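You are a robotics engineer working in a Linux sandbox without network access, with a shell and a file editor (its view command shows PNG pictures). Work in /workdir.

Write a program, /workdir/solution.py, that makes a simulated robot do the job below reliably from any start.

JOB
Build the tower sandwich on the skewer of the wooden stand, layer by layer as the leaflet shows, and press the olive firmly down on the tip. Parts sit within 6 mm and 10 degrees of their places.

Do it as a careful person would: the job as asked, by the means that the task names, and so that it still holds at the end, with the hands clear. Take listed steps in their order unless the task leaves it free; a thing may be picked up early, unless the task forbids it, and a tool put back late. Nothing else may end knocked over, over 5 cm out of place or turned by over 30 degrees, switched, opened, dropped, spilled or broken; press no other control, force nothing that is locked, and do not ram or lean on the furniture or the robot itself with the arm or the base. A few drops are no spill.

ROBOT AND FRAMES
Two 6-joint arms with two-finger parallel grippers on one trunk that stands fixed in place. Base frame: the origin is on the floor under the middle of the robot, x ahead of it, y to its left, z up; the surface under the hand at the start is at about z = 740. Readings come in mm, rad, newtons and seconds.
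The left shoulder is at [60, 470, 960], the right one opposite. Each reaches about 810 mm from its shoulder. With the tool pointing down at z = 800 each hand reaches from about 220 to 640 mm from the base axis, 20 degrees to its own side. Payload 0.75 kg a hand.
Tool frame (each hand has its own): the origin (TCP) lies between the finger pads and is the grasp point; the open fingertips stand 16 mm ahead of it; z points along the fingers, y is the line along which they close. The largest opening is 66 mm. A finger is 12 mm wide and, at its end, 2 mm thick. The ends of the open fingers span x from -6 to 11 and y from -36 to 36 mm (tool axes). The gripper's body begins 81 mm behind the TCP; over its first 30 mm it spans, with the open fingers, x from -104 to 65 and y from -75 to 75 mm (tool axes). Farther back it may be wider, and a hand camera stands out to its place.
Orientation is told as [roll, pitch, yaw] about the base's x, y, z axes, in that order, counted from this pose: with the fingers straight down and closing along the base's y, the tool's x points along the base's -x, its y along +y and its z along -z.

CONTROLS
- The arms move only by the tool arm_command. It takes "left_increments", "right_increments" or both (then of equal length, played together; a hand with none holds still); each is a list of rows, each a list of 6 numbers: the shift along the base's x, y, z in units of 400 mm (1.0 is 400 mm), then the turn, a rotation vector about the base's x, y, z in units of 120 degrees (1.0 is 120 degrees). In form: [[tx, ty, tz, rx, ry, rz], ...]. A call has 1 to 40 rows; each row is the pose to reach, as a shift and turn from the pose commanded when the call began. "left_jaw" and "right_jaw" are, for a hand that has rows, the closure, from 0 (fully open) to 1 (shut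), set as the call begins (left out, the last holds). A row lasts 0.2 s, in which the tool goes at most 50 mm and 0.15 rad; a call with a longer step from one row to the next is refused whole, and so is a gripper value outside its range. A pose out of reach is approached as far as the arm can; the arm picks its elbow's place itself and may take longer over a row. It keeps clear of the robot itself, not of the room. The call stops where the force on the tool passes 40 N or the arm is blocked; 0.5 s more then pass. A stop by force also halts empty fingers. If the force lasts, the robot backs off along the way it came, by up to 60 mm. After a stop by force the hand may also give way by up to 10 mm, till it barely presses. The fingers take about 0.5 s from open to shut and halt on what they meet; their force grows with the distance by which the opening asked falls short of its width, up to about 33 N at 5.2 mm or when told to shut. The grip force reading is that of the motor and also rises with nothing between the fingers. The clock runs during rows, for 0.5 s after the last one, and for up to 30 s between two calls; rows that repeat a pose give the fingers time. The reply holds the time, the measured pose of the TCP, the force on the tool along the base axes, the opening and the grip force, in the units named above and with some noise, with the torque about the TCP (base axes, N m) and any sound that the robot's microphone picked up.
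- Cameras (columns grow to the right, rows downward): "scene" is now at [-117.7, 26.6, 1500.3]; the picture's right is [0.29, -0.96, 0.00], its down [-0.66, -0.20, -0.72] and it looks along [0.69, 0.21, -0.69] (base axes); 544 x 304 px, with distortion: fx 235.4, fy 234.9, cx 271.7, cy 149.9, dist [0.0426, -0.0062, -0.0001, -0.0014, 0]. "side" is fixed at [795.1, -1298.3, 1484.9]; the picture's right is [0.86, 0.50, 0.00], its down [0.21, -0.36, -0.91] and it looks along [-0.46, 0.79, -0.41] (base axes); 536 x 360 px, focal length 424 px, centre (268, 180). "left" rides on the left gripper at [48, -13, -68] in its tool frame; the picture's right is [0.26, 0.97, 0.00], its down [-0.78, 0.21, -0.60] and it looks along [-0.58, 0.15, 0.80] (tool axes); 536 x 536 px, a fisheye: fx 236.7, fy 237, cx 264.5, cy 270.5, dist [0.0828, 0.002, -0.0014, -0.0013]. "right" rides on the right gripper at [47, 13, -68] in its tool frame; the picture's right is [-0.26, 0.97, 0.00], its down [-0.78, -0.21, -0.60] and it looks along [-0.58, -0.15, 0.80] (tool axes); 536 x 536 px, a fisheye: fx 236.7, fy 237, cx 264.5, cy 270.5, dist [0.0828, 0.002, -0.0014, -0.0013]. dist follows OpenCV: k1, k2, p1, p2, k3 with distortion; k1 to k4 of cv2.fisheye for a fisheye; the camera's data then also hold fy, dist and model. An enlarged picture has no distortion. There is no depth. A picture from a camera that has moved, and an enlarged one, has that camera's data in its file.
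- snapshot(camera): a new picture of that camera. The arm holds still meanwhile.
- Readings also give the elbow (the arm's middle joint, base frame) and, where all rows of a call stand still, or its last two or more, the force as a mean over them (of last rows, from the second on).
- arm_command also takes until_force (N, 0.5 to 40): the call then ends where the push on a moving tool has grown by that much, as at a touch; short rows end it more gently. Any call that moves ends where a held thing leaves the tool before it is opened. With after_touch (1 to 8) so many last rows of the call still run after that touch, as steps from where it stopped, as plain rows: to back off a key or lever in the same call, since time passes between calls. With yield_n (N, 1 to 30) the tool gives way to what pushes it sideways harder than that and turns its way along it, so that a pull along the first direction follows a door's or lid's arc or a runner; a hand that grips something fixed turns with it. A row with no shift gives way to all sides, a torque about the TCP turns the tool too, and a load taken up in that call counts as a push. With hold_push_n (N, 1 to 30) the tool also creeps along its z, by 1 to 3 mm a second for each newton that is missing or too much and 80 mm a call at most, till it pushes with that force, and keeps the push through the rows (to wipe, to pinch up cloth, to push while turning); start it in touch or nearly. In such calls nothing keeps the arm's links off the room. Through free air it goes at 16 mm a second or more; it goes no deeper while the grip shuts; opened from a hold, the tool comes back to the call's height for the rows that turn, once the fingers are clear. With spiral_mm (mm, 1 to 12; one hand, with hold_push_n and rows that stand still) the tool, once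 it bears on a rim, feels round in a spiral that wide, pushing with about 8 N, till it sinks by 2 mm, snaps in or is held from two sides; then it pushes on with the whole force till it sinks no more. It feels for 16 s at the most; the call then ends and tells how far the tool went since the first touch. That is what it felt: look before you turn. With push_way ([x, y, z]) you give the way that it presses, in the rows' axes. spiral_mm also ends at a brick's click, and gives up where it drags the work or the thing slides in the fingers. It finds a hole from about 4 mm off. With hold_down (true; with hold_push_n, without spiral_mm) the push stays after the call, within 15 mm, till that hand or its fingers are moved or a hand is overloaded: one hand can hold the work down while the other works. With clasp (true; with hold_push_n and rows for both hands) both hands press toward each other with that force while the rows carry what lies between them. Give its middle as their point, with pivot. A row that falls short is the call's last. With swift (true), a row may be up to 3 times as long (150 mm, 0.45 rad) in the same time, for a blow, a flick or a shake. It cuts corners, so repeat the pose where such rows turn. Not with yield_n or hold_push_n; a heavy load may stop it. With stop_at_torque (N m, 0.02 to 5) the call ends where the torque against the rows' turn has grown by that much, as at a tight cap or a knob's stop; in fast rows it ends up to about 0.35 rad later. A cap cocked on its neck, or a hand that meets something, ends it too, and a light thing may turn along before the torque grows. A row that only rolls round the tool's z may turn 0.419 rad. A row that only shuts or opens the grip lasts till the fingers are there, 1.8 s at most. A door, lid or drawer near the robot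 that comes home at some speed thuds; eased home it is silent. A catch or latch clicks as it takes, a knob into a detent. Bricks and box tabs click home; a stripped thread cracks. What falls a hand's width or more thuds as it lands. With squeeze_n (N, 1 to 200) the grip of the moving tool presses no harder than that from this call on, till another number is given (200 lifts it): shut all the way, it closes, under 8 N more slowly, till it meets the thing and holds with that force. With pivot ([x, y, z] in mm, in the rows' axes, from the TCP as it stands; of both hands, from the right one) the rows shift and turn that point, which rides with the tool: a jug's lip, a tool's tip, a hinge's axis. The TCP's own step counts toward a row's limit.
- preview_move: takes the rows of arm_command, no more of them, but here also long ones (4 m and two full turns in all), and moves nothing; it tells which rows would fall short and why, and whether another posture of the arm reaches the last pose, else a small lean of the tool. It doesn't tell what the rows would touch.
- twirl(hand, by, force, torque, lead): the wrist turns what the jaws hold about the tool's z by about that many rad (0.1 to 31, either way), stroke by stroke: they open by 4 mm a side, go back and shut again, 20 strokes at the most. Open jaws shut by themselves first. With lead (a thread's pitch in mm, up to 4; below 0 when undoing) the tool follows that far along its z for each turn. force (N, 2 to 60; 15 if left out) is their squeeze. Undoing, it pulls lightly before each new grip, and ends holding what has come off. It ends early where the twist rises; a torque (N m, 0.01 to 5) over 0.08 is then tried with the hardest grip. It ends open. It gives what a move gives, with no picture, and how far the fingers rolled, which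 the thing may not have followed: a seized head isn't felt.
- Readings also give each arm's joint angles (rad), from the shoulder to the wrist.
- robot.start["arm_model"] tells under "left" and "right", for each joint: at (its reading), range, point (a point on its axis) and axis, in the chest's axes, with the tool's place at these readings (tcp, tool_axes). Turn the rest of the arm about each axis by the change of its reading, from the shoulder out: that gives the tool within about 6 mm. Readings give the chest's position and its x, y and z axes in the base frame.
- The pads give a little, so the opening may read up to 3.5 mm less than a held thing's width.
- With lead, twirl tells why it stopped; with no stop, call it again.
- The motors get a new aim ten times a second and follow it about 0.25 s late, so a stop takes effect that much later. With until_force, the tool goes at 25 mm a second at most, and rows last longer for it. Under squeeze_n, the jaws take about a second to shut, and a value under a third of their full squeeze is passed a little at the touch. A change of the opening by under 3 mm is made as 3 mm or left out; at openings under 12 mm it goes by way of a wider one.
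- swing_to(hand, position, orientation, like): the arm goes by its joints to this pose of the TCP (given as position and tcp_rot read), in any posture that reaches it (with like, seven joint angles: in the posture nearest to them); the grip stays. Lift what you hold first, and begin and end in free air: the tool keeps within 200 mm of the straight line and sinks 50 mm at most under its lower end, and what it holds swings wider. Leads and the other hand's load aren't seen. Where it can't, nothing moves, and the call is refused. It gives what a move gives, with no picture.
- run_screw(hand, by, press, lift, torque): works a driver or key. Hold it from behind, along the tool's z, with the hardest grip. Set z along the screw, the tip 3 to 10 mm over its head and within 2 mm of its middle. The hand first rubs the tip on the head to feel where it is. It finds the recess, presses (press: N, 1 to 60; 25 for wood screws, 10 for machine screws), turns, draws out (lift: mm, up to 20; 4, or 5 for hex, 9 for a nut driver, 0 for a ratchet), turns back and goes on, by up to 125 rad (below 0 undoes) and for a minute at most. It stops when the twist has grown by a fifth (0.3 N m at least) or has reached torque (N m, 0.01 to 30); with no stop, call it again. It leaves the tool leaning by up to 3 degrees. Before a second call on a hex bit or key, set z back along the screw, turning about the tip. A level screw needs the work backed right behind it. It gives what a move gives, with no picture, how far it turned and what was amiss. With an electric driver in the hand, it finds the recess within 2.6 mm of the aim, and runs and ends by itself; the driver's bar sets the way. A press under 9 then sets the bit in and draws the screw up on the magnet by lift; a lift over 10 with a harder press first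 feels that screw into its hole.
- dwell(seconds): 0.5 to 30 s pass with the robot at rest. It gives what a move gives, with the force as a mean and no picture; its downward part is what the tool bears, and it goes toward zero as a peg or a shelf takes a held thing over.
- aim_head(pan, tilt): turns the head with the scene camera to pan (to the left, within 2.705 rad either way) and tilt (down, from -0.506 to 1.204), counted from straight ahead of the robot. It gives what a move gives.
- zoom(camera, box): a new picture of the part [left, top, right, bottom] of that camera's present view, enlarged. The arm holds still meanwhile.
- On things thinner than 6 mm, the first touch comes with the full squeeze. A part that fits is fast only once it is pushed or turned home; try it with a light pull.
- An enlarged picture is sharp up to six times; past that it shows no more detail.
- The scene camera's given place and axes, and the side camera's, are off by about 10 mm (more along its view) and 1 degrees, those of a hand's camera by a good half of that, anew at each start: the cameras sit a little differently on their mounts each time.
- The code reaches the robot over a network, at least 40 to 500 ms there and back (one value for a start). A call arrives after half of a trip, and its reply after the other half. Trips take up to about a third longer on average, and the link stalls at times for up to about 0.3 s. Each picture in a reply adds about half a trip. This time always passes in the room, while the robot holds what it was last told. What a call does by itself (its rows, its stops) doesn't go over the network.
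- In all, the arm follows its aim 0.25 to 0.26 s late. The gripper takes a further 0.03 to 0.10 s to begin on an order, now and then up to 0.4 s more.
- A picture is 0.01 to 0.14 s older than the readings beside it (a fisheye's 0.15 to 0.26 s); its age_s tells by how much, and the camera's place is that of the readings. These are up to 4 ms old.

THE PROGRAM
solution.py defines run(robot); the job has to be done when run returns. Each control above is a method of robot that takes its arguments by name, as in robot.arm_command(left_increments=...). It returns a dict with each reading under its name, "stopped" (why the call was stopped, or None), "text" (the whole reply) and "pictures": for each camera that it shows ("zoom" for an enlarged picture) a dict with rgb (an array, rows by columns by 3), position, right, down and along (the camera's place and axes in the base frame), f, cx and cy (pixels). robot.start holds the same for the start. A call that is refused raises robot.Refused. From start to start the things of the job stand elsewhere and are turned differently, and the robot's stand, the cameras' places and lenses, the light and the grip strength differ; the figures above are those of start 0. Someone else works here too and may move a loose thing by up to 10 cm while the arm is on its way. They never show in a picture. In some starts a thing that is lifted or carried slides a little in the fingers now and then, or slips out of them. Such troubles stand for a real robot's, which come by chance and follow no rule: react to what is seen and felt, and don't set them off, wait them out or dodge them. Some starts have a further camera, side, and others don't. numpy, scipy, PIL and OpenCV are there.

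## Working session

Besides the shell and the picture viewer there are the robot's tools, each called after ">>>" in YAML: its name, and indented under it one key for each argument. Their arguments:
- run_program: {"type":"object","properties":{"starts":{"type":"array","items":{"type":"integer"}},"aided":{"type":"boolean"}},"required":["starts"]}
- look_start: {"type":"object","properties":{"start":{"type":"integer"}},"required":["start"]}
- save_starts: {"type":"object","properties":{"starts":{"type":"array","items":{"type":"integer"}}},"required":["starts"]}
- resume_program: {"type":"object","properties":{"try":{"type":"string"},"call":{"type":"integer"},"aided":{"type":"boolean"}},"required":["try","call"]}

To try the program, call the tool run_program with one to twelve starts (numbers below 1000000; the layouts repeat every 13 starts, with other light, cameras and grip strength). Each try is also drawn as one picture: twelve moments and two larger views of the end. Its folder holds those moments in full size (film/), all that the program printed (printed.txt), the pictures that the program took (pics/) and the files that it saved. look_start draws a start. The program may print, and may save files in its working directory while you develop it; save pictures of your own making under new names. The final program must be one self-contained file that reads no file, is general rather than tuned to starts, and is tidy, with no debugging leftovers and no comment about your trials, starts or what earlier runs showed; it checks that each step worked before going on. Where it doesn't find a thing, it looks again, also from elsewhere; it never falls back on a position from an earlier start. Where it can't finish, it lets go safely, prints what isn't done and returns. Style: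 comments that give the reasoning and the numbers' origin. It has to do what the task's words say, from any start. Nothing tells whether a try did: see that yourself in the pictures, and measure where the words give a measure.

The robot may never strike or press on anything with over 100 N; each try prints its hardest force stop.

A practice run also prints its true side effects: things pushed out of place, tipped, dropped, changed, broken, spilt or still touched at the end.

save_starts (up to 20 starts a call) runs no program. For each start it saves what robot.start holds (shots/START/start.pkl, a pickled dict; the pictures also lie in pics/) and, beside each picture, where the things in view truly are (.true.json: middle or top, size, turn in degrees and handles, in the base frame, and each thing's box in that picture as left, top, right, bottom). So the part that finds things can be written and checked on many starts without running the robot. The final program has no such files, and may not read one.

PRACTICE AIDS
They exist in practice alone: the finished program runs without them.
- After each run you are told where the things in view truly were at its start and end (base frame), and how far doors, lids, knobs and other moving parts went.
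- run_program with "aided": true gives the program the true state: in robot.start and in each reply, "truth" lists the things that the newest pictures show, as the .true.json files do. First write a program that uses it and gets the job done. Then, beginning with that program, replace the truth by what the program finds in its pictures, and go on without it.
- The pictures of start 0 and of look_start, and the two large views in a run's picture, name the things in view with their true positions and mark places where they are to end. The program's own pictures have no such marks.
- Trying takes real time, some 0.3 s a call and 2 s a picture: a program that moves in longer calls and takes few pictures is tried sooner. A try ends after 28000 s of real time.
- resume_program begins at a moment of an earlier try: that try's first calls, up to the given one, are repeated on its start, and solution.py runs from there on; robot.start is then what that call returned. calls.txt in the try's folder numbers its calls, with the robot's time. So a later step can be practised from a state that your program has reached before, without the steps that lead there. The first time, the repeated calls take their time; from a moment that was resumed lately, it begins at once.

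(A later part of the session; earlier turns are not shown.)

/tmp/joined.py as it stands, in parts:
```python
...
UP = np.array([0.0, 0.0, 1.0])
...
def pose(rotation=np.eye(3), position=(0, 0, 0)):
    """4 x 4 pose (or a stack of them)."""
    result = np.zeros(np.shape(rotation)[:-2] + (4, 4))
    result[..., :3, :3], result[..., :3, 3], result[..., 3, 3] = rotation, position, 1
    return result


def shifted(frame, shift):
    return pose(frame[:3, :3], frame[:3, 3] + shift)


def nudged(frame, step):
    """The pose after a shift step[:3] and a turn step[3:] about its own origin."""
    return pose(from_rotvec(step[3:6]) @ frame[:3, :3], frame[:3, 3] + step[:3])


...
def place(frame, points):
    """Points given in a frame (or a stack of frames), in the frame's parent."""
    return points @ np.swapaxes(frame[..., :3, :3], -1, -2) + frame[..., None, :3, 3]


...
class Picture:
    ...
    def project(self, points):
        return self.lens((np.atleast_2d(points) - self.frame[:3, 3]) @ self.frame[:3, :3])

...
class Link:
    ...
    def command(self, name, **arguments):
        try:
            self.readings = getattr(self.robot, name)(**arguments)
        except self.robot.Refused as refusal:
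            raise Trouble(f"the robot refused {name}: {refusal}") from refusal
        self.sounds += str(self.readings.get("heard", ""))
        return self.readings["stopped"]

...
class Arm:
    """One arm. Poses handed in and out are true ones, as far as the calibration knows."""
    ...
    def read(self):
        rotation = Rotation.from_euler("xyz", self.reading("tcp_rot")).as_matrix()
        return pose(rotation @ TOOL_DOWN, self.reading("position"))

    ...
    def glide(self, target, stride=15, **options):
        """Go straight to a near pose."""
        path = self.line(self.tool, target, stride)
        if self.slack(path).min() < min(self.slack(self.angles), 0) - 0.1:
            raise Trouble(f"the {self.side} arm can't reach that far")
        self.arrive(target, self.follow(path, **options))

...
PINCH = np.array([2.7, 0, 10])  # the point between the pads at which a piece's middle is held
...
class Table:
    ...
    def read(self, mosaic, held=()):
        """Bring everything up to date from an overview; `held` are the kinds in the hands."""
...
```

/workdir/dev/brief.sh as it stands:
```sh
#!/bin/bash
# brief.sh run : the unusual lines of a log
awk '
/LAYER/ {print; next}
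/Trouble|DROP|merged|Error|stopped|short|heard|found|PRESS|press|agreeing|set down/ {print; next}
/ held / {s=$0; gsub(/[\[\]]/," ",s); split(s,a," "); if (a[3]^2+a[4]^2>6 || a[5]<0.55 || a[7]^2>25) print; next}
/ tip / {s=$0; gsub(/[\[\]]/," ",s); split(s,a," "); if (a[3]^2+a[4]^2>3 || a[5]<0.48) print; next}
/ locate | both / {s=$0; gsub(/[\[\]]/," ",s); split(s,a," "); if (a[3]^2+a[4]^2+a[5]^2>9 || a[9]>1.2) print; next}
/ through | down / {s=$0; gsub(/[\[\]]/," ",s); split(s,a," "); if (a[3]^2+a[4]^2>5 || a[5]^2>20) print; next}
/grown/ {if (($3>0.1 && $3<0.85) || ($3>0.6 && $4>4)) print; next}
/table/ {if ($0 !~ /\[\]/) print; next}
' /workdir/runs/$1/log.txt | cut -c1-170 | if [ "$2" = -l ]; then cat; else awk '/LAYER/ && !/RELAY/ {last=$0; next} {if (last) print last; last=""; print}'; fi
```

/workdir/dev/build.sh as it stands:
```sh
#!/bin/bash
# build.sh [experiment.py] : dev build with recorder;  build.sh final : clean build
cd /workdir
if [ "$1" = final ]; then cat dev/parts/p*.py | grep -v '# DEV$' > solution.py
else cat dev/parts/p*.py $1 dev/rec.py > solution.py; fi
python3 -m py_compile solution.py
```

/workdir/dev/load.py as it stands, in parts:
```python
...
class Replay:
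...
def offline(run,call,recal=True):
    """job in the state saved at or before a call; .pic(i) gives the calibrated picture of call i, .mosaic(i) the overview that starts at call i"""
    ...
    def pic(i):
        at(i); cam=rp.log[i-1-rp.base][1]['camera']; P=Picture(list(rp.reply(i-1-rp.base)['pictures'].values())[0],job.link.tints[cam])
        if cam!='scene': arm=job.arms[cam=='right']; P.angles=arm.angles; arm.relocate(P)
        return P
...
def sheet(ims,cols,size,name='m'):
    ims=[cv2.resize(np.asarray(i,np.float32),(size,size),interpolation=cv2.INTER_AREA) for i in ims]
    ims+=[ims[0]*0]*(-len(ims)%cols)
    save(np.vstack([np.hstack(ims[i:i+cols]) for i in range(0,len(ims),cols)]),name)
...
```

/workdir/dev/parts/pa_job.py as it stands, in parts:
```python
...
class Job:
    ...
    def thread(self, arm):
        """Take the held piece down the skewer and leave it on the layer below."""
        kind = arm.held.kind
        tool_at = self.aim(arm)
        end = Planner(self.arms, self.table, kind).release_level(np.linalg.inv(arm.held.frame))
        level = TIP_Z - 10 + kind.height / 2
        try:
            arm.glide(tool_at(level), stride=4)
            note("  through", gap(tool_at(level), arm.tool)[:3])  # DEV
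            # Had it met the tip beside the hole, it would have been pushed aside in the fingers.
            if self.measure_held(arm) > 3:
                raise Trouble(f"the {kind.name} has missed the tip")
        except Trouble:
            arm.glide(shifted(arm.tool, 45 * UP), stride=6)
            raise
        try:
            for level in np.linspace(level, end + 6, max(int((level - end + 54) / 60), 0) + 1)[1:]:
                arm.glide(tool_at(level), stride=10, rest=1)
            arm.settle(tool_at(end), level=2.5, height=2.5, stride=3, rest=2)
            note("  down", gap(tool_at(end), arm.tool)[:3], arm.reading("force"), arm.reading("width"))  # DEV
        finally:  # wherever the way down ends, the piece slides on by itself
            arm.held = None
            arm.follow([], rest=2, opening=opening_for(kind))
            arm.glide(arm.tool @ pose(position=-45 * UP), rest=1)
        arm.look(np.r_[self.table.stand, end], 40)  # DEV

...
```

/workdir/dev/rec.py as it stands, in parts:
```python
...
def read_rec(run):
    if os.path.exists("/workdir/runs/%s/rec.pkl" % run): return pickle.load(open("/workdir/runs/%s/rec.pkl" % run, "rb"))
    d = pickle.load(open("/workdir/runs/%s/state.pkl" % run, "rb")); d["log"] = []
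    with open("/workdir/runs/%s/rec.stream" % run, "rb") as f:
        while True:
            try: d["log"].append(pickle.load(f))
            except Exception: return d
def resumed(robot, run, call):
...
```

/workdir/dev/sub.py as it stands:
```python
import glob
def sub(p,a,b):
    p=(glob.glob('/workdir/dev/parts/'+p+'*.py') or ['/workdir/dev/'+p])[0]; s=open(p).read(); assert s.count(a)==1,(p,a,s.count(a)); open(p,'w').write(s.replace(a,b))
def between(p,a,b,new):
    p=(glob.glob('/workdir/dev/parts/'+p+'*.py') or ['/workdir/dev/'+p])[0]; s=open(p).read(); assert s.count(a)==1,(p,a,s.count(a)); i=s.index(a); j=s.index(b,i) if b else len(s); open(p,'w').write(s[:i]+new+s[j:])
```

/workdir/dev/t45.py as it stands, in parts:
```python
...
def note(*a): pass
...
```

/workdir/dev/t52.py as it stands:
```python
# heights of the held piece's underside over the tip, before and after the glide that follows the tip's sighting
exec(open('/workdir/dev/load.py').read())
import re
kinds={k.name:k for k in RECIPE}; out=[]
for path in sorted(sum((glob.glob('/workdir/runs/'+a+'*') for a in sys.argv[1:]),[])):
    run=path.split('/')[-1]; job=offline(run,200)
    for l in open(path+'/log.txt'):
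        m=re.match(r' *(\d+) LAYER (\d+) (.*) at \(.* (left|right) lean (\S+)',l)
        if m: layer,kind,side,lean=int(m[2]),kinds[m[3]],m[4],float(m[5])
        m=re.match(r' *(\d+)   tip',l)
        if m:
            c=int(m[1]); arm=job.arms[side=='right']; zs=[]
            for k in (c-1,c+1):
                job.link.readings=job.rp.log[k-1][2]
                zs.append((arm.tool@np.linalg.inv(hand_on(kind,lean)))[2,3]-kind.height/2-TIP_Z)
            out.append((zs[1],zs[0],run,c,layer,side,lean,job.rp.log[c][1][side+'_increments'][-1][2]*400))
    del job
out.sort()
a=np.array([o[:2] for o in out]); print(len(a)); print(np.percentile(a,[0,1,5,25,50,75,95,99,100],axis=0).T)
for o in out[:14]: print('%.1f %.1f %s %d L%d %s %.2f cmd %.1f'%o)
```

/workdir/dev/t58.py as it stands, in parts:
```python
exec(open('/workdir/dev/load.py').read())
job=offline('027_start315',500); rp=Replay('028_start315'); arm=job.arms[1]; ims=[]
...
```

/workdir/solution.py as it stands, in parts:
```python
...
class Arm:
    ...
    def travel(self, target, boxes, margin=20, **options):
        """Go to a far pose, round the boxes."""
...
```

View /workdir/dev/out/m.png

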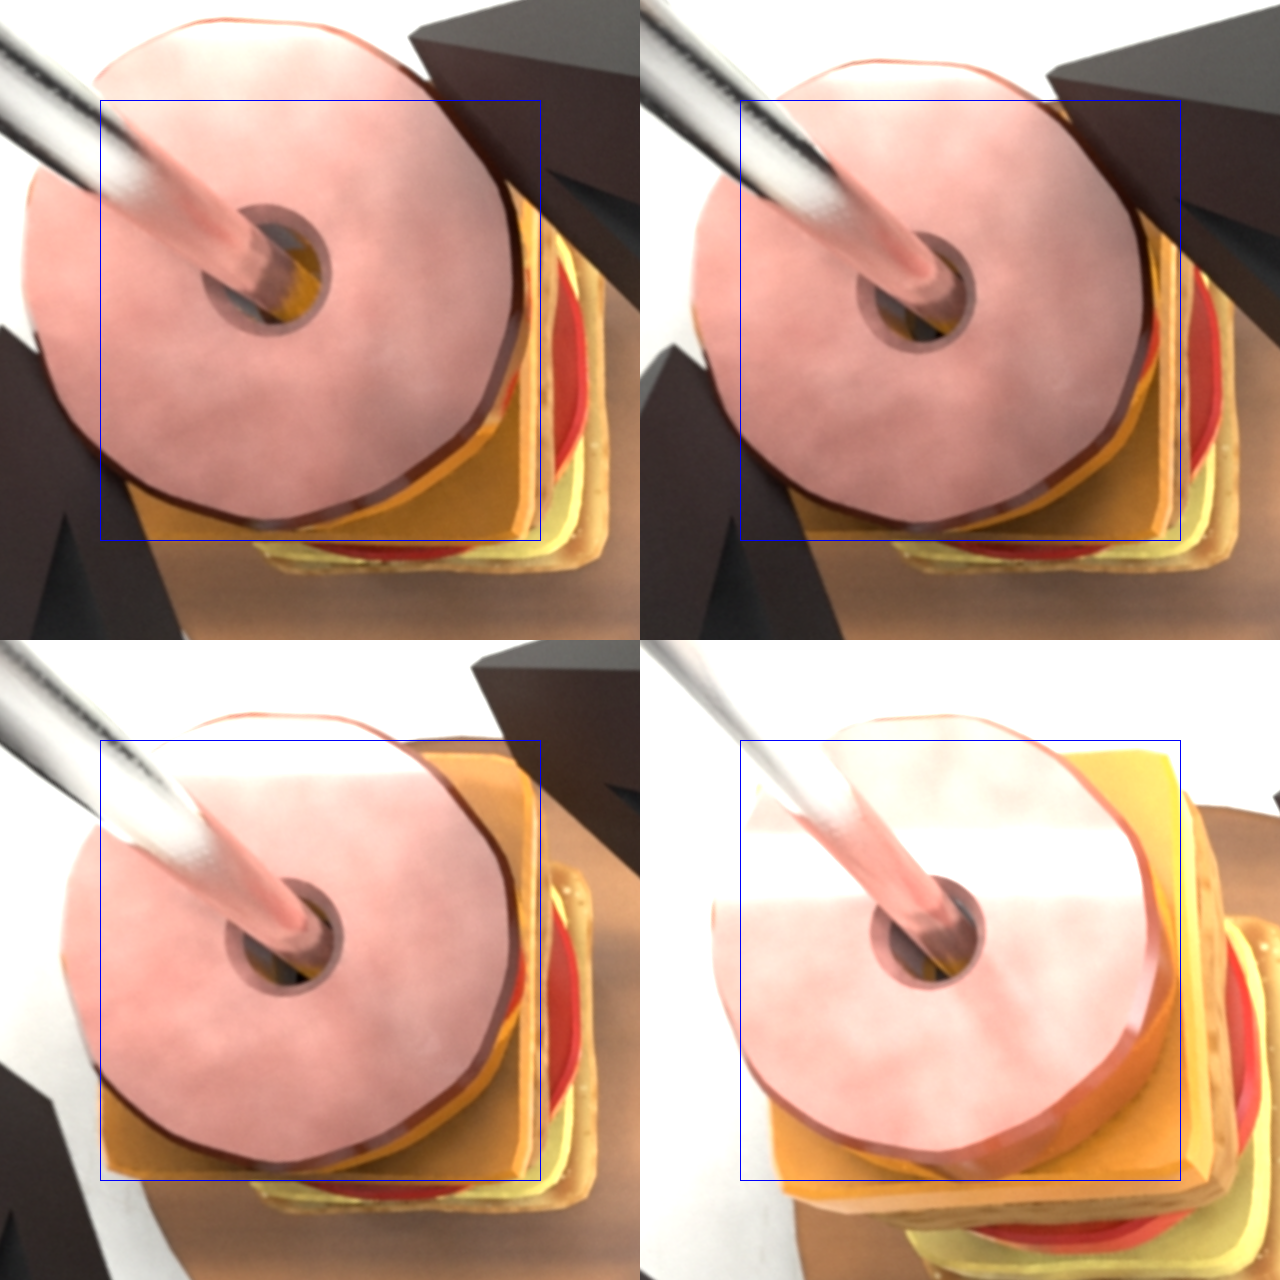

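```bash
cd /workdir; cat > /tmp/e4.py <<'EOF'
exec(open('dev/sub.py').read())
sub('pa', '''            arm.glide(arm.tool @ pose(position=-45 * UP), rest=1)
''', '''            # Straight up at first: drawing back, the soft arm dips and would brush the layers.
            arm.glide(shifted(arm.tool, 10 * UP), stride=4, rest=1)
            arm.glide(arm.tool @ pose(position=-45 * UP), rest=1)
''')
EOF
python3 /tmp/e4.py; cat > dev/exp_twist.py <<'EOF'


def run(robot):
    job = resumed(robot, "027_start315", 514)
    log = read_rec("027_start315")["log"]
    arm = job.arms[1]
    for c in (515, 516, 517):
        job.link.command("arm_command", **log[c - 1][1])
        note(c, place(arm.tool, PINCH[None])[0])
    arm.lead = Arm.FRICTION * [0, -1, 0, 0, 0, 0]
    arm.glide(shifted(arm.tool, 10 * UP), stride=4, rest=1)
    note(place(arm.tool, PINCH[None])[0])
    arm.glide(arm.tool @ pose(position=-45 * UP), rest=1)
    note(place(arm.tool, PINCH[None])[0])
EOF
dev/build.sh dev/exp_twist.py
```

```text
(no output)
```

>>> resume_program:
  try: "027_start315"
  call: 514

```text
start 315: the program ran to its end; ended at 888 s after 5 calls; force stops 0; side effects: none; picture: runs/029_start315/film.png
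truly, at the start (base frame, mm): wooden skewer stand middle [450.0, 90.0, 874.0], turned -90.0 degrees; large toast square middle [577.0, 337.0, 758.0], turned 77.0 degrees; chicken patty middle [538.0, 217.0, 758.0], turned 110.0 degrees; cheddar square middle [417.0, -122.0, 756.0], turned 20.0 degrees; tomato round middle [627.0, -171.0, 754.0], turned 88.0 degrees; large toast square middle [507.0, 513.0, 758.0], turned -66.0 degrees; omelette square middle [392.0, 294.0, 757.0], turned 59.0 degrees; sausage round middle [454.0, -263.0, 757.0], turned -123.0 degrees; tomato round middle [554.0, -218.0, 756.0], turned 115.0 degrees; medium toast square middle [306.0, 376.0, 758.0], turned -171.0 degrees; cheddar square middle [542.0, -80.0, 756.0], turned 158.0 degrees; sausage round middle [322.0, -225.0, 757.0], turned 102.0 degrees; cucumber round middle [374.0, -305.0, 756.0], turned 81.0 degrees; medium toast square middle [475.0, 351.0, 758.0], turned -28.0 degrees; cucumber round middle [387.0, -240.0, 756.0], turned -82.0 degrees; small toast square middle [336.0, 115.0, 758.0], turned 12.0 degrees
truly, at the end (base frame, mm): wooden skewer stand middle [450.0, 90.0, 874.0], turned -90.0 degrees; large toast square middle [450.0, 90.0, 821.0], turned -89.0 degrees; chicken patty middle [449.0, 91.0, 791.0], turned 82.0 degrees; cheddar square middle [449.0, 91.0, 874.0], turned -91.0 degrees; tomato round middle [449.0, 89.0, 853.0], turned 160.0 degrees; large toast square middle [449.0, 91.0, 778.0], turned 0.0 degrees; omelette square middle [449.0, 90.0, 833.0], turned -180.0 degrees; sausage round middle [450.0, 91.0, 843.0], turned 153.0 degrees; tomato round middle [449.0, 91.0, 811.0], turned 68.0 degrees; medium toast square middle [306.0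, 376.0, 758.0], turned -171.0 degrees; cheddar square middle [448.0, 91.0, 802.0], turned 0.0 degrees; sausage round middle [450.0, 91.0, 883.0], turned -165.0 degrees; cucumber round middle [374.0, -305.0, 756.0], turned 81.0 degrees; medium toast square middle [450.0, 90.0, 863.0], turned 0.0 degrees; cucumber round middle [387.0, -240.0, 756.0], turned -82.0 degrees; small toast square middle [336.0, 115.0, 758.0], turned 12.0 degrees
real 10 s {'arm_command': 9} cpu 1 MB 413
```

```bash
cd /workdir; cat runs/029_start315/log.txt
```

```text
 515 515 [448.49  92.04 897.55]
 516 516 [449.25  94.04 889.37]
 517 517 [448.82  94.9  890.39]
 518 [449.78  95.53 895.61]
 519 [422.24  77.14 924.81]
```

```bash
cd /workdir; sed -i 's/shifted(arm.tool, 10 \* UP), stride=4, rest=1/shifted(arm.tool, 12 * UP), stride=4, rest=1/' dev/parts/pa_job.py; dev/build.sh; grep -n "12 \* UP" solution.py
```

```text
1964:            arm.glide(shifted(arm.tool, 12 * UP), stride=4, rest=1)
```

>>> run_program:
  starts: [316,317,318,319,320,321,328]

```text
start 316: the program ran to its end; ended at 1417 s after 866 calls; force stops 0; side effects: none; picture: runs/030_start316/film.png
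truly, at the start (base frame, mm): wooden skewer stand middle [438.0, 41.0, 874.0], turned -91.0 degrees; large toast square middle [677.0, 368.0, 746.0], turned -16.0 degrees; chicken patty middle [568.0, 125.0, 758.0], turned -171.0 degrees; cheddar square middle [291.0, -118.0, 756.0], turned -23.0 degrees; tomato round middle [608.0, -321.0, 754.0], turned 58.0 degrees; large toast square middle [546.0, 339.0, 758.0], turned -113.0 degrees; omelette square middle [468.0, 204.0, 757.0], turned 125.0 degrees; sausage round middle [474.0, -231.0, 757.0], turned -141.0 degrees; tomato round middle [543.0, -211.0, 756.0], turned -92.0 degrees; medium toast square middle [358.0, 284.0, 758.0], turned 104.0 degrees; cheddar square middle [508.0, -113.0, 756.0], turned 87.0 degrees; sausage round middle [430.0, -363.0, 757.0], turned 164.0 degrees; cucumber round middle [357.0, -358.0, 756.0], turned -108.0 degrees; medium toast square middle [345.0, 414.0, 758.0], turned -12.0 degrees; cucumber round middle [383.0, -280.0, 756.0], turned -64.0 degrees; small toast square middle [297.0, 94.0, 758.0], turned -158.0 degrees
truly, at the end (base frame, mm): wooden skewer stand middle [438.0, 42.0, 874.0], turned -91.0 degrees; large toast square middle [439.0, 43.0, 821.0], turned -2.0 degrees; chicken patty middle [438.0, 43.0, 791.0], turned -111.0 degrees; cheddar square middle [437.0, 42.0, 802.0], turned -91.0 degrees; tomato round middle [439.0, 42.0, 811.0], turned 83.0 degrees; large toast square middle [439.0, 42.0, 778.0], turned 179.0 degrees; omelette square middle [438.0, 43.0, 833.0], turned 88.0 degrees; sausage round middle [438.0, 40.0, 883.0], turned -80.0 degrees; tomato round middle [439.0, 41.0, 853.0], turned -169.0 degrees; medium toast square middle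 [437.0, 42.0, 863.0], turned 179.0 degrees; cheddar square middle [437.0, 42.0, 874.0], turned 180.0 degrees; sausage round middle [438.0, 40.0, 843.0], turned -138.0 degrees; cucumber round middle [437.0, 42.0, 893.0], turned 165.0 degrees; medium toast square middle [439.0, 41.0, 904.0], turned 179.0 degrees; cucumber round middle [438.0, 42.0, 914.0], turned -15.0 degrees; small toast square middle [438.0, 42.0, 953.0], turned -91.0 degrees
Layer 19: the olive hasn't snapped home.
Layer 19: the olive hasn't snapped home.
Layer 19: the olive hasn't snapped home.
All layers are on the skewer, and the olive has snapped home.
real 1393 s {'arm_command': 1035, 'aim_head': 1, 'dwell': 0, 'snapshot': 78, 'zoom': 191} cpu 84 MB 397

start 317: the program ran to its end; ended at 1401 s after 813 calls; force stops 0; side effects: none; picture: runs/030_start317/film.png
truly, at the start (base frame, mm): wooden skewer stand middle [434.0, 127.0, 874.0], turned 76.0 degrees; large toast square middle [699.0, 515.0, 746.0], turned -79.0 degrees; chicken patty middle [703.0, 405.0, 746.0], turned -83.0 degrees; cheddar square middle [420.0, -51.0, 756.0], turned 157.0 degrees; tomato round middle [601.0, -111.0, 756.0], turned -89.0 degrees; large toast square middle [484.0, 569.0, 758.0], turned -150.0 degrees; omelette square middle [479.0, 292.0, 757.0], turned 7.0 degrees; sausage round middle [457.0, -254.0, 757.0], turned -147.0 degrees; tomato round middle [497.0, -120.0, 756.0], turned 133.0 degrees; medium toast square middle [388.0, 390.0, 758.0], turned -142.0 degrees; cheddar square middle [698.0, -204.0, 744.0], turned 18.0 degrees; sausage round middle [389.0, -258.0, 757.0], turned 11.0 degrees; cucumber round middle [318.0, -230.0, 756.0], turned 106.0 degrees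; medium toast square middle [428.0, 470.0, 758.0], turned -106.0 degrees; cucumber round middle [315.0, -138.0, 756.0], turned 156.0 degrees; small toast square middle [314.0, 410.0, 758.0], turned -53.0 degrees
truly, at the end (base frame, mm): wooden skewer stand middle [434.0, 127.0, 874.0], turned 75.0 degrees; large toast square middle [434.0, 128.0, 821.0], turned 166.0 degrees; chicken patty middle [433.0, 128.0, 791.0], turned -125.0 degrees; cheddar square middle [432.0, 127.0, 802.0], turned 77.0 degrees; tomato round middle [433.0, 128.0, 853.0], turned -69.0 degrees; large toast square middle [434.0, 128.0, 778.0], turned 166.0 degrees; omelette square middle [434.0, 129.0, 833.0], turned -104.0 degrees; sausage round middle [433.0, 128.0, 883.0], turned 139.0 degrees; tomato round middle [433.0, 128.0, 811.0], turned 98.0 degrees; medium toast square middle [433.0, 128.0, 904.0], turned -105.0 degrees; cheddar square middle [433.0, 128.0, 874.0], turned -104.0 degrees; sausage round middle [435.0, 128.0, 843.0], turned 116.0 degrees; cucumber round middle [433.0, 128.0, 914.0], turned 7.0 degrees; medium toast square middle [434.0, 128.0, 863.0], turned -104.0 degrees; cucumber round middle [434.0, 128.0, 893.0], turned -129.0 degrees; small toast square middle [433.0, 128.0, 925.0], turned -14.0 degrees
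All layers are on the skewer, and the olive has snapped home.
real 1236 s {'arm_command': 858, 'aim_head': 0, 'dwell': 0, 'snapshot': 75, 'zoom': 197} cpu 100 MB 404

start 318: the program ran to its end; ended at 1419 s after 765 calls; force stops 0; side effects: none; picture: runs/030_start318/film.png
truly, at the start (base frame, mm): wooden skewer stand middle [450.0, -2.0, 874.0], turned -115.0 degrees; large toast square middle [600.0, 293.0, 758.0], turned -89.0 degrees; chicken patty middle [608.0, 86.0, 758.0], turned -121.0 degrees; cheddar square middle [438.0, -141.0, 756.0], turned -174.0 degrees; tomato round middle [372.0, -368.0, 756.0], turned 56.0 degrees; large toast square middle [625.0, 472.0, 758.0], turned -50.0 degrees; omelette square middle [506.0, 197.0, 757.0], turned -90.0 degrees; sausage round middle [511.0, -356.0, 757.0], turned -128.0 degrees; tomato round middle [628.0, -223.0, 756.0], turned 165.0 degrees; medium toast square middle [505.0, 292.0, 758.0], turned -89.0 degrees; cheddar square middle [748.0, -283.0, 744.0], turned 32.0 degrees; sausage round middle [465.0, -275.0, 757.0], turned 64.0 degrees; cucumber round middle [655.0, -339.0, 756.0], turned 10.0 degrees; medium toast square middle [426.0, 390.0, 758.0], turned -109.0 degrees; cucumber round middle [381.0, -265.0, 756.0], turned 86.0 degrees; small toast square middle [405.0, 236.0, 758.0], turned 133.0 degrees
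truly, at the end (base frame, mm): wooden skewer stand middle [450.0, -2.0, 874.0], turned -115.0 degrees; large toast square middle [448.0, -1.0, 821.0], turned -24.0 degrees; chicken patty middle [449.0, -2.0, 791.0], turned -131.0 degrees; cheddar square middle [450.0, -2.0, 802.0], turned -115.0 degrees; tomato round middle [450.0, 0.0, 811.0], turned 178.0 degrees; large toast square middle [450.0, -3.0, 778.0], turned -115.0 degrees; omelette square middle [448.0, -1.0, 833.0], turned -24.0 degrees; sausage round middle [450.0, -3.0, 883.0], turned -65.0 degrees; tomato round middle [450.0, -1.0, 853.0], turned -102.0 degrees; medium toast square middle [449.0, -3.0, 904.0], turned -24.0 degrees; cheddar square middle [448.0, -2.0, 874.0], turned 66.0 degrees; sausage round middle [451.0, -3.0, 843.0], turned -169.0 degrees; cucumber round middle [450.0, -3.0, 914.0], turned 40.0 degrees; medium toast square middle [450.0, -2.0, 863.0], turned -25.0 degrees; cucumber round middle [451.0, -3.0, 893.0], turned -154.0 degrees; small toast square middle [450.0, -2.0, 925.0], turned -115.0 degrees
All layers are on the skewer, and the olive has snapped home.
real 1230 s {'arm_command': 869, 'aim_head': 1, 'dwell': 0, 'snapshot': 79, 'zoom': 198} cpu 79 MB 408

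start 319: the program ran to its end; ended at 1236 s after 783 calls; force stops 0; side effects: none; picture: runs/030_start319/film.png
truly, at the start (base frame, mm): wooden skewer stand middle [450.0, 90.0, 874.0], turned -90.0 degrees; large toast square middle [560.0, 340.0, 758.0], turned -90.0 degrees; chicken patty middle [586.0, 137.0, 758.0], turned -80.0 degrees; cheddar square middle [309.0, 65.0, 756.0], turned -17.0 degrees; tomato round middle [627.0, -315.0, 754.0], turned 72.0 degrees; large toast square middle [549.0, 493.0, 758.0], turned -87.0 degrees; omelette square middle [400.0, 233.0, 757.0], turned -42.0 degrees; sausage round middle [370.0, -195.0, 757.0], turned 26.0 degrees; tomato round middle [556.0, -184.0, 756.0], turned -137.0 degrees; medium toast square middle [301.0, 431.0, 758.0], turned 35.0 degrees; cheddar square middle [644.0, -204.0, 751.0], turned -75.0 degrees; sausage round middle [557.0, -315.0, 757.0], turned -13.0 degrees; cucumber round middle [436.0, -163.0, 756.0], turned -68.0 degrees; medium toast square middle [460.0, 399.0, 758.0], turned -54.0 degrees; cucumber round middle [331.0, -310.0, 756.0], turned -65.0 degrees; small toast square middle [301.0, 348.0, 758.0], turned -4.0 degrees
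truly, at the end (base frame, mm): wooden skewer stand middle [450.0, 90.0, 874.0], turned -90.0 degrees; large toast square middle [448.0, 91.0, 821.0], turned 0.0 degrees; chicken patty middle [449.0, 90.0, 791.0], turned -133.0 degrees; cheddar square middle [449.0, 90.0, 802.0], turned 1.0 degrees; tomato round middle [449.0, 89.0, 811.0], turned 156.0 degrees; large toast square middle [448.0, 91.0, 778.0], turned -89.0 degrees; omelette square middle [449.0, 90.0, 833.0], turned 91.0 degrees; sausage round middle [450.0, 90.0, 843.0], turned 107.0 degrees; tomato round middle [449.0, 92.0, 853.0], turned -133.0 degrees; medium toast square middle [450.0, 90.0, 863.0], turned -180.0 degrees; cheddar square middle [449.0, 91.0, 874.0], turned -179.0 degrees; sausage round middle [449.0, 89.0, 883.0], turned -66.0 degrees; cucumber round middle [450.0, 90.0, 914.0], turned -24.0 degrees; medium toast square middle [450.0, 90.0, 904.0], turned -90.0 degrees; cucumber round middle [450.0, 91.0, 893.0], turned -140.0 degrees; small toast square middle [449.0, 90.0, 953.0], turned -179.0 degrees
Layer 10: the cheddar sits awry in the fingers.
All layers are on the skewer, and the olive has snapped home.
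real 1128 s {'arm_command': 784, 'aim_head': 0, 'dwell': 0, 'snapshot': 75, 'zoom': 182} cpu 82 MB 394

start 320: the program ran to its end; ended at 1248 s after 779 calls; force stops 0; side effects: none; picture: runs/030_start320/film.png
truly, at the start (base frame, mm): wooden skewer stand middle [442.0, 95.0, 874.0], turned 166.0 degrees; large toast square middle [601.0, 332.0, 758.0], turned -90.0 degrees; chicken patty middle [620.0, 197.0, 758.0], turned -179.0 degrees; cheddar square middle [465.0, -167.0, 756.0], turned 30.0 degrees; tomato round middle [651.0, -316.0, 756.0], turned 68.0 degrees; large toast square middle [531.0, 503.0, 758.0], turned -43.0 degrees; omelette square middle [506.0, 238.0, 757.0], turned -91.0 degrees; sausage round middle [505.0, -296.0, 757.0], turned 1.0 degrees; tomato round middle [636.0, -170.0, 756.0], turned -11.0 degrees; medium toast square middle [345.0, 360.0, 758.0], turned 78.0 degrees; cheddar square middle [606.0, 84.0, 756.0], turned 64.0 degrees; sausage round middle [562.0, -189.0, 757.0], turned -75.0 degrees; cucumber round middle [431.0, -257.0, 756.0], turned 0.0 degrees; medium toast square middle [432.0, 519.0, 758.0], turned -93.0 degrees; cucumber round middle [380.0, -318.0, 756.0], turned -138.0 degrees; small toast square middle [345.0, 479.0, 758.0], turned -87.0 degrees
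truly, at the end (base frame, mm): wooden skewer stand middle [442.0, 96.0, 874.0], turned 166.0 degrees; large toast square middle [439.0, 96.0, 821.0], turned -103.0 degrees; chicken patty middle [440.0, 96.0, 791.0], turned -124.0 degrees; cheddar square middle [441.0, 97.0, 802.0], turned 167.0 degrees; tomato round middle [441.0, 97.0, 811.0], turned 50.0 degrees; large toast square middle [443.0, 95.0, 778.0], turned -103.0 degrees; omelette square middle [440.0, 95.0, 833.0], turned -102.0 degrees; sausage round middle [440.0, 95.0, 843.0], turned -73.0 degrees; tomato round middle [440.0, 96.0, 853.0], turned 63.0 degrees; medium toast square middle [439.0, 96.0, 863.0], turned -102.0 degrees; cheddar square middle [441.0, 94.0, 874.0], turned 76.0 degrees; sausage round middle [439.0, 95.0, 883.0], turned 16.0 degrees; cucumber round middle [440.0, 96.0, 914.0], turned 78.0 degrees; medium toast square middle [439.0, 96.0, 904.0], turned -104.0 degrees; cucumber round middle [441.0, 98.0, 893.0], turned -80.0 degrees; small toast square middle [441.0, 95.0, 953.0], turned -103.0 degrees
All layers are on the skewer, and the olive has snapped home.
real 1148 s {'arm_command': 820, 'aim_head': 0, 'dwell': 0, 'snapshot': 70, 'zoom': 174} cpu 78 MB 383

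start 321: the program ran to its end; ended at 1595 s after 953 calls; force stops 0; side effects: none; picture: runs/030_start321/film.png
truly, at the start (base frame, mm): wooden skewer stand middle [500.0, 140.0, 874.0], turned -90.0 degrees; large toast square middle [642.0, 382.0, 758.0], turned 165.0 degrees; chicken patty middle [610.0, 295.0, 758.0], turned -84.0 degrees; cheddar square middle [469.0, -292.0, 756.0], turned 165.0 degrees; tomato round middle [626.0, -144.0, 756.0], turned 5.0 degrees; large toast square middle [633.0, 516.0, 758.0], turned -121.0 degrees; omelette square middle [515.0, 295.0, 757.0], turned -91.0 degrees; sausage round middle [682.0, -266.0, 752.0], turned 20.0 degrees; tomato round middle [598.0, -269.0, 756.0], turned 79.0 degrees; medium toast square middle [473.0, 386.0, 758.0], turned -117.0 degrees; cheddar square middle [623.0, 130.0, 756.0], turned -63.0 degrees; sausage round middle [515.0, -110.0, 757.0], turned -86.0 degrees; cucumber round middle [509.0, -194.0, 756.0], turned 128.0 degrees; medium toast square middle [523.0, 536.0, 758.0], turned 60.0 degrees; cucumber round middle [418.0, -138.0, 756.0], turned -82.0 degrees; small toast square middle [403.0, 280.0, 758.0], turned -84.0 degrees
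truly, at the end (base frame, mm): wooden skewer stand middle [500.0, 140.0, 874.0], turned -90.0 degrees; large toast square middle [499.0, 141.0, 821.0], turned 89.0 degrees; chicken patty middle [499.0, 141.0, 791.0], turned -99.0 degrees; cheddar square middle [500.0, 139.0, 874.0], turned -92.0 degrees; tomato round middle [501.0, 139.0, 853.0], turned 83.0 degrees; large toast square middle [501.0, 140.0, 778.0], turned 89.0 degrees; omelette square middle [498.0, 140.0, 833.0], turned -1.0 degrees; sausage round middle [501.0, 140.0, 883.0], turned 114.0 degrees; tomato round middle [500.0, 139.0, 811.0], turned -174.0 degrees; medium toast square middle [502.0, 141.0, 904.0], turned -91.0 degrees; cheddar square middle [498.0, 141.0, 802.0], turned -91.0 degrees; sausage round middle [500.0, 139.0, 843.0], turned 19.0 degrees; cucumber round middle [500.0, 139.0, 914.0], turned -90.0 degrees; medium toast square middle [501.0, 140.0, 863.0], turned 89.0 degrees; cucumber round middle [501.0, 140.0, 893.0], turned -14.0 degrees; small toast square middle [501.0, 140.0, 925.0], turned -91.0 degrees
All layers are on the skewer, and the olive has snapped home.
real 1390 s {'arm_command': 1002, 'aim_head': 0, 'dwell': 1, 'snapshot': 81, 'zoom': 206} cpu 98 MB 404

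start 328: the program ran to its end; ended at 1538 s after 807 calls; force stops 0; side effects: none; picture: runs/030_start328/film.png
truly, at the start (base frame, mm): wooden skewer stand middle [450.0, 90.0, 874.0], turned -90.0 degrees; large toast square middle [577.0, 337.0, 758.0], turned 77.0 degrees; chicken patty middle [538.0, 217.0, 758.0], turned 110.0 degrees; cheddar square middle [417.0, -122.0, 756.0], turned 20.0 degrees; tomato round middle [627.0, -171.0, 754.0], turned 88.0 degrees; large toast square middle [507.0, 513.0, 758.0], turned -66.0 degrees; omelette square middle [392.0, 294.0, 757.0], turned 59.0 degrees; sausage round middle [454.0, -263.0, 757.0], turned -123.0 degrees; tomato round middle [554.0, -218.0, 756.0], turned 115.0 degrees; medium toast square middle [306.0, 376.0, 758.0], turned -171.0 degrees; cheddar square middle [542.0, -80.0, 756.0], turned 158.0 degrees; sausage round middle [322.0, -225.0, 757.0], turned 102.0 degrees; cucumber round middle [374.0, -305.0, 756.0], turned 81.0 degrees; medium toast square middle [475.0, 351.0, 758.0], turned -28.0 degrees; cucumber round middle [387.0, -240.0, 756.0], turned -82.0 degrees; small toast square middle [336.0, 115.0, 758.0], turned 12.0 degrees
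truly, at the end (base frame, mm): wooden skewer stand middle [450.0, 90.0, 874.0], turned -90.0 degrees; large toast square middle [448.0, 90.0, 821.0], turned -1.0 degrees; chicken patty middle [448.0, 90.0, 791.0], turned -170.0 degrees; cheddar square middle [450.0, 91.0, 874.0], turned -90.0 degrees; tomato round middle [451.0, 91.0, 853.0], turned 159.0 degrees; large toast square middle [450.0, 90.0, 778.0], turned -2.0 degrees; omelette square middle [448.0, 89.0, 833.0], turned 180.0 degrees; sausage round middle [449.0, 90.0, 883.0], turned -161.0 degrees; tomato round middle [449.0, 90.0, 811.0], turned 67.0 degrees; medium toast square middle [451.0, 89.0, 904.0], turned -1.0 degrees; cheddar square middle [451.0, 91.0, 802.0], turned 87.0 degrees; sausage round middle [451.0, 90.0, 843.0], turned -164.0 degrees; cucumber round middle [450.0, 89.0, 914.0], turned 175.0 degrees; medium toast square middle [450.0, 91.0, 863.0], turned 90.0 degrees; cucumber round middle [449.0, 89.0, 893.0], turned -5.0 degrees; small toast square middle [450.0, 89.0, 953.0], turned 89.0 degrees
Layer 11: the right arm stopped in row 3 (right hand): the held thing left the tool; the commanded pose is now the measured one.
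All layers are on the skewer, and the olive has snapped home.
real 1312 s {'arm_command': 929, 'aim_head': 1, 'dwell': 1, 'snapshot': 78, 'zoom': 212} cpu 85 MB 397
```

```bash
cd /workdir; python3 dev/stats.py 030; python3 dev/t52.py 030 | head -8
```

```text
030_start316 agree [58, 46, 149, 109] loc off 3.12@718 misfit 0.90@563 grip 1.91@141 held 0.55@572 slid 1.36@693 tip 0.42@732 1.06@508 thru 2.26@320 down 1.96@189 2.38@456 grown 0.89 0.9 press 59 15 relays 0
        380   [short: row 19 (row 19: the arm is stretched; short by 7.0 mm and 0.052 rad)]
        727   [short: row 24 (row 24: the arm is stretched; short by 3.0 mm and 0.052 rad)]
        728   [short: row 2 (row 2: the arm is stretched; short by 3.0 mm and 0.052 rad)]
        774 <run_path>.Trouble: the olive hasn't snapped home < advance:2019 press:1999
        804 <run_path>.Trouble: the olive hasn't snapped home < advance:2019 press:1999
        833 <run_path>.Trouble: the olive hasn't snapped home < advance:2019 press:1999
030_start317 agree [68, 60, 144, 129] loc off 5.57@550 misfit 1.13@550 grip 1.54@172 held 0.54@654 slid 3.45@291 tip 0.47@743 1.00@357 thru 1.42@747 down 1.75@219 1.98@219 grown 0.92 0.6 press 9 16 relays 3
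030_start318 agree [73, 65, 168, 143] loc off 3.02@709 misfit 0.68@492 grip 1.76@207 held 0.57@414 slid 3.52@438 tip 0.47@146 1.66@440 thru 1.86@473 down 1.83@318 2.40@156 grown 0.92 0.9 press 8 10 relays 0
        717   [short: row 24 (row 24: the arm is stretched; short by 5.0 mm and 0.122 rad)]
        718   [short: row 2 (row 2: the arm is stretched; short by 3.0 mm and 0.052 rad)]
030_start319 agree [67, 51, 150, 119] loc off 2.77@737 misfit 0.78@460 grip 1.59@462 held 0.58@625 slid 2.21@435 tip 0.41@372 1.41@182 thru 1.85@627 down 2.08@254 2.44@254 grown 0.92 0.6 press 9 15 relays 0
        435 <run_path>.Trouble: the cheddar sits awry in the fingers < advance:2030 thread:1943 aim:1919
030_start320 agree [75, 52, 164, 112] loc off 2.85@729 misfit 1.00@476 grip 1.66@481 held 0.39@550 slid 6.92@448 tip 0.36@254 2.71@254 thru 1.67@190 down 1.64@526 2.42@397 grown 0.82 3.9 press 10 16 relays 0
030_start321 agree [55, 47, 132, 100] loc off 3.68@878 misfit 0.84@631 grip 1.90@437 held 0.58@823 slid 2.03@231 tip 0.38@854 1.13@234 thru 1.99@414 down 1.64@364 2.08@506 grown 0.87 0.7 press 9 15 relays 8
030_start328 agree [67, 68, 149, 140] loc off 2.41@756 misfit 0.77@531 grip 1.45@758 held 0.42@520 slid 1.98@518 tip 0.44@732 0.86@400 thru 1.93@151 down 1.30@376 1.89@409 grown 0.86 2.0 press 9 15 relays 2
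        521   [arm_command stopped: stopped in row 3 (right hand): the held thing left the tool; the commanded pose is now the measured one]
        521 <run_path>.Trouble: the right arm stopped in row 3 (right hand): the held thing left the tool; the commanded pose is now the measured one < advan
133
[[11.16 13.66 15.16 17.17 18.8  20.62 24.32 26.36 27.89]
 [ 6.    6.22  8.99 14.74 19.66 27.29 35.54 38.24 39.07]]
11.2 11.7 030_start318 722 L19 right -0.75 cmd 3.8
13.6 15.2 030_start319 623 L15 left -0.70 cmd 20.0
13.8 20.0 030_start318 469 L11 right -0.75 cmd 17.6
14.4 16.0 030_start319 683 L17 left -0.70 cmd 14.8
14.9 14.5 030_start316 179 L2 left -0.75 cmd 7.3
```

```bash
cd /workdir; sed -n '/LAYER 19/,$p' runs/030_start316/log.txt | cut -c1-130 | awk 'NR<48 || NR>72'; dev/brief.sh 030_start319 | grep -v press; dev/brief.sh 030_start320 | grep -v press
```

```text
 716 LAYER 19 olive at (549, 25, 765) tilt 0.00 right lean -0.7 cost 2.1 heading -104 
 718   locate [ 3.11 -0.21  0.  ] [-0.  0.  1.] 0.13
 718     both [ 3.09 -0.2  -0.02] [-0.  0.  1.] 0.23
 723   at grip [ 0.01  0.63  1.08  0.38 -0.07  0.13]
 726   held [-0.2  0.6] 0.66 swing 0.0 0.00 width 18.0 5.1
 727   [short: row 24 (row 24: the arm is stretched; short by 3.0 mm and 0.052 rad)]
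 728   [short: row 2 (row 2: the arm is stretched; short by 3.0 mm and 0.052 rad)]
 732   tip [ 0.05 -0.4 ] 0.42 heading -152 cost 0.0
 734   held [-1.1 -0.3] 0.64 swing 0.0 0.00 width 18.0 3.9
 739   through [-0.78 -0.4  -0.71]
 740   held [-0.05  0.  ] 0.63 swing 0.0 0.00 width 18.0 4.5
 741   down [-0.42 -0.1   0.16] [8.8, 15.6, 5.8] 17.6
 754   grown? 1.00 0.6 [68.38  0.62  0.44]
 754 table 19 [439.35  48.97] 89.7 0 []
 754 PRESS left 85 -0.08
 757   press [-0.34 -0.22  2.12] [7.56, -3.88, 2.44]
 758   press [-0.68  1.77 -1.06] [2.84, -2.6, 4.24]
 759   press [-0.46  0.46 -0.79] [-11.92, 8.64, 0.77]
 760   press [ 0.92 -0.68 -0.66] [-13.51, 8.46, 1.94]
 761   press [ 0.41 -1.26 -1.41] [4.63, -1.04, 8.39]
 762   press [ 0.1  -1.15 -1.99] [8.21, -5.01, 10.3]
 763   press [-0.01 -0.95 -2.28] [7.17, -4.91, 11.44]
 764   press [-0.39 -0.36 -3.48] [0.59, -2.73, 11.3]
 765   press [ 0.13 -0.38 -3.43] [8.83, -6.6, 14.23]
 766   press [ 0.13 -0.27 -3.53] [5.55, -5.88, 14.97]
 767   press [-0.44 -0.12 -3.55] [-1.3, -2.24, 13.15]
 768   press [-0.53 -0.31 -3.64] [0.95, -1.73, 16.72]
 769   press [-0.53 -0.31 -3.74] [0.87, -2.34, 18.57]
 770   press [-0.21 -0.4  -3.75] [-0.86, -1.13, 19.44]
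 771   press [-0.11 -0.39 -3.76] [-5.11, -0.14, 18.77]
 772   press [ 0.86 -0.81 -3.89] [5.89, -5.71, 23.66]
 774 <run_path>.Trouble: the olive hasn't snapped home < advance:2019 press:1999
 782   grown? 0.97 0.1 [68.32  0.62  0.52]
 782 table 19 [439.39  49.15] 89.7 0 []
 782 PRESS left 180 -0.08
 787   press [ 0.19  0.36 -0.06] [-1.47, 4.84, 2.37]
 788   press [-0.71 -1.37 -2.22] [1.54, -3.69, 4.76]
 789   press [-0.69 -1.17 -3.64] [-0.97, 0.63, 4.06]
 790   press [ 0.31 -0.66 -3.94] [-0.47, -0.68, 5.58]
 791   press [ 0.66 -0.35 -4.01] [1.9, -6.08, 7.74]
 792   press [-0.05  0.01 -4.04] [3.29, -5.0, 8.98]
 793   press [ 0.76 -0.07 -4.3 ] [0.1, -4.88, 10.93]
 794   press [ 0.27  0.14 -4.29] [-1.23, 4.14, 9.02]
 795   press [-0.14  0.09 -4.34] [-3.36, 8.76, 8.94]
 796   press [ 0.19 -0.42 -4.42] [2.01, -7.52, 16.31]
 797   press [ 0.65 -0.28 -4.5 ] [2.2, -8.8, 18.35]
 798   press [ 0.21  0.2  -4.7 ] [-1.39, 4.83, 15.35]
 841   grown? 1.00 0.5 [67.93  0.63  0.46]
 841 table 19 [439.39  49.3 ] 89.7 0 []
 841 PRESS right 200 -0.06
 845   press [-0.41 -1.11  3.15] [-5.4, -14.13, -0.3]
 846   press [-0.04 -0.47 -1.12] [-4.42, -9.54, 1.77]
 847   press [ 0.51  1.06 -1.4 ] [1.19, 3.38, 4.68]
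 848   press [ 0.36  1.44 -1.85] [5.78, 14.22, 5.85]
 849   press [-0.08 -0.37 -1.64] [4.61, 7.4, 8.01]
 850   press [-0.39  0.06 -1.66] [-2.7, -4.58, 6.31]
 851   press [-0.32  0.74 -1.66] [2.22, 6.82, 10.79]
 852   press [ 0.08  0.22 -1.81] [4.53, 9.42, 12.65]
 853   press [ 0.29 -1.2  -1.86] [-3.77, -10.49, 8.11]
 854   press [ 1.08  0.33 -1.8 ] [0.44, 1.57, 12.7]
 855   [heard: snap]
 855   press [ 0.21 -0.15 -1.68] [2.29, 2.26, 14.69]
 866   grown? 1.00 0.5 [68.25  0.63  0.46]
 866 table 19 [439.31  49.23] 89.7 0 []
  70 agreeing 67 51
 130 agreeing 150 119
 266 LAYER 5 large toast at (561, 334, 758) tilt 0.00 left lean -0.75 cost 0.4 heading 90 
 280   through [-1.09  1.08  5.25]
 363 LAYER 8 tomato at (553, -189, 757) tilt 0.00 right lean -0.75 cost 0.7 heading -116 
 372   tip [ 0.35 -0.4 ] 0.41 heading -112 cost 0.7
 427 LAYER 10 cheddar at (640, -210, 751) tilt 0.25 right lean -0.87 cost 3.0 heading -170 
 435   held [-2.1  0.7] 0.64 swing 12.8 0.71 width 36.5 4.3
 435 <run_path>.Trouble: the cheddar sits awry in the fingers < advance:2030 thread:1943 aim:1919
 444   set down at [ 349.14 -100.    756.5 ] 140
 457   found cheddar at (350, -99, 756) tilt 0.00
 457 LAYER 10 cheddar at (350, -99, 756) tilt 0.00 left lean -0.75 cost 0.5 heading 140 
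 460   locate [ 0.01 -1.38 -0.01] [-0.  0.  1.] 1.48
 582 LAYER 14 cucumber at (433, -167, 756) tilt 0.00 right lean -0.87 cost 0.7 heading 172 
 596   through [ 0.69 -0.6   5.7 ]
 735 LAYER 19 olive at (594, -15, 765) tilt 0.00 right lean -0.75 cost 1.5 heading -130 
 762 PRESS left 90 -0.08
 773   [heard: snap]
  72 agreeing 75 52
 132 agreeing 164 112
 243 LAYER 4 tomato at (648, -323, 757) tilt 0.00 right lean -0.87 cost 0.7 heading -132 
 254   tip [-2.65 -0.55] 0.36 heading -148 cost 0.1
 256   held [-3.9  -0.05] 0.71 swing 0.0 0.00 width 43.2 2.7
 310 LAYER 6 omelette at (508, 233, 758) tilt 0.00 left lean -0.75 cost 0.2 heading 89 
 341   grown? 0.82 3.9 [58.26  0.38  0.98]
 341 LAYER 7 sausage at (502, -301, 757) tilt 0.00 right lean -0.87 cost 0.7 heading -77 
 352   tip [-0.85 -0.25] 0.37 heading -148 cost 0.0
 374 LAYER 8 tomato at (634, -176, 756) tilt 0.00 right lean -0.75 cost 0.9 heading -179 
 387   held [-2.7   0.85] 0.73 swing 0.0 0.00 width 42.1 3.8
 441 LAYER 10 cheddar at (606, 78, 756) tilt 0.00 left lean -0.7 cost 6.3 heading 136 
 443   locate [ 0.12 -1.71 -0.01] [-0.  0.  1.] 1.50
 448   held [-6.9   0.55] 0.77 swing 1.7 0.85 width 36.2 5.0
 474 LAYER 11 sausage at (560, -195, 757) tilt 0.00 right lean -0.75 cost 0.8 heading 156 
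 476   locate [-0.25 -0.45 -0.02] [-0.  0.  1.] 2.02
 539 LAYER 13 medium toast at (438, 514, 758) tilt 0.00 left lean -0.7 cost 0.0 heading 87 
 550   held [-0.3 -1.1] 0.39 swing -0.0 0.00 width 37.8 4.2
 554   held [ 1.05 -0.65] 0.46 swing -0.0 0.00 width 37.8 4.2
 695 LAYER 18 cherry tomato at (430, -38, 763) tilt 0.00 left lean -0.7 cost 0.1 heading 163 
 705   tip [-0.55 -0.55] 0.38 heading -180 cost 0.0
 727 LAYER 19 olive at (565, -40, 765) tilt 0.00 right lean -0.75 cost 1.2 heading -115 
 756 PRESS left 90 -0.08
 769   [heard: snap]
```

```bash
cd /workdir; sed -n '/ 798 /,/ 841 /p' runs/030_start316/log.txt | cut -c1-130; cat > dev/t59.py <<'EOF'
# enlarged olive in the overviews and in the hand's pictures
exec(open('/workdir/dev/load.py').read())
run=sys.argv[1]; job=offline(run,750); ims=[]
for c in map(int,sys.argv[2:]):
    best=None
    for k in range(c-5,c+1):
        if job.rp.log[k-1][0]!='zoom': continue
        P=job.pic(k); P.frame=nudged(P.given,job.scene_error)
        px=P.project([(*job.table.stand,992)])[0]; m=np.minimum(px,P.size-px).min()
        if best is None or m>best[0]: best=(m,P,px)
    _,P,px=best
    im=cv2.resize(cv2.getRectSubPix(P.rgb,(80,80),tuple(map(float,px))),(260,260),interpolation=cv2.INTER_CUBIC); cv2.putText(im,str(c),(2,14),0,0.5,(0,0,255),2); ims.append(im)
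for c in range(742,len(job.rp.log)+1):
    n,kw,r=job.rp.log[c-1]
    if n=='zoom' and kw['camera']!='scene': im=cv2.resize(job.pic(c).rgb,(260,260)); cv2.putText(im,str(c),(2,14),0,0.5,(0,0,255),2); ims.append(im)
sheet(ims,5,260)
EOF
python3 dev/t59.py 030_start316 754 782 812 841 866
```

```text
 798   press [ 0.21  0.2  -4.7 ] [-1.39, 4.83, 15.35]
 799   press [ 0.19 -0.12 -4.68] [-1.03, 0.75, 18.84]
 800   press [ 1.46 -0.46 -5.02] [1.54, -8.51, 23.7]
 801   press [ 0.95  0.   -5.2 ] [1.68, -1.38, 21.5]
 802   press [ 0.28  0.14 -4.88] [-0.1, 3.85, 20.75]
 804 <run_path>.Trouble: the olive hasn't snapped home < advance:2019 press:1999
 813   grown? 0.98 0.1 [68.3   0.62  0.51]
 813 table 19 [439.31  49.34] 89.7 0 []
 813 PRESS right 270 -0.06
 816   press [-1.8  -0.8  -1.67] [10.66, 9.02, 1.88]
 817   press [-0.12 -0.59 -1.2 ] [-11.68, -10.33, 0.33]
 818   press [ 0.39  0.65 -1.47] [-11.32, -9.9, 2.08]
 819   press [-0.41  0.4  -1.76] [-2.51, -0.75, 6.39]
 820   press [-0.31  0.3  -1.76] [-4.1, -2.37, 7.07]
 821   press [ 1.1   0.13 -2.06] [7.38, 5.68, 11.56]
 822   press [ 0.61  0.23 -1.89] [5.55, 5.12, 11.24]
 823   press [-1.29 -0.19 -2.11] [1.36, 1.72, 11.55]
 824   press [-0.51  0.75 -2.27] [5.48, 3.13, 13.71]
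 825   press [-0.91  0.42 -2.05] [-4.38, -1.95, 11.98]
 826   press [-0.    0.8  -2.29] [5.37, 4.53, 17.21]
 827   press [-0.5   0.54 -2.19] [-4.76, -2.49, 14.35]
 828   press [-0.81  0.2  -2.05] [-7.39, -4.26, 14.11]
 829   press [-0.51  0.4  -2.15] [-10.79, -7.2, 16.01]
 830   press [-0.31  0.4  -2.15] [-5.25, -2.08, 19.23]
 831   press [-0.1   0.26 -2.28] [-7.03, -3.25, 19.5]
 833 <run_path>.Trouble: the olive hasn't snapped home < advance:2019 press:1999
 841   grown? 1.00 0.5 [67.93  0.63  0.46]
```

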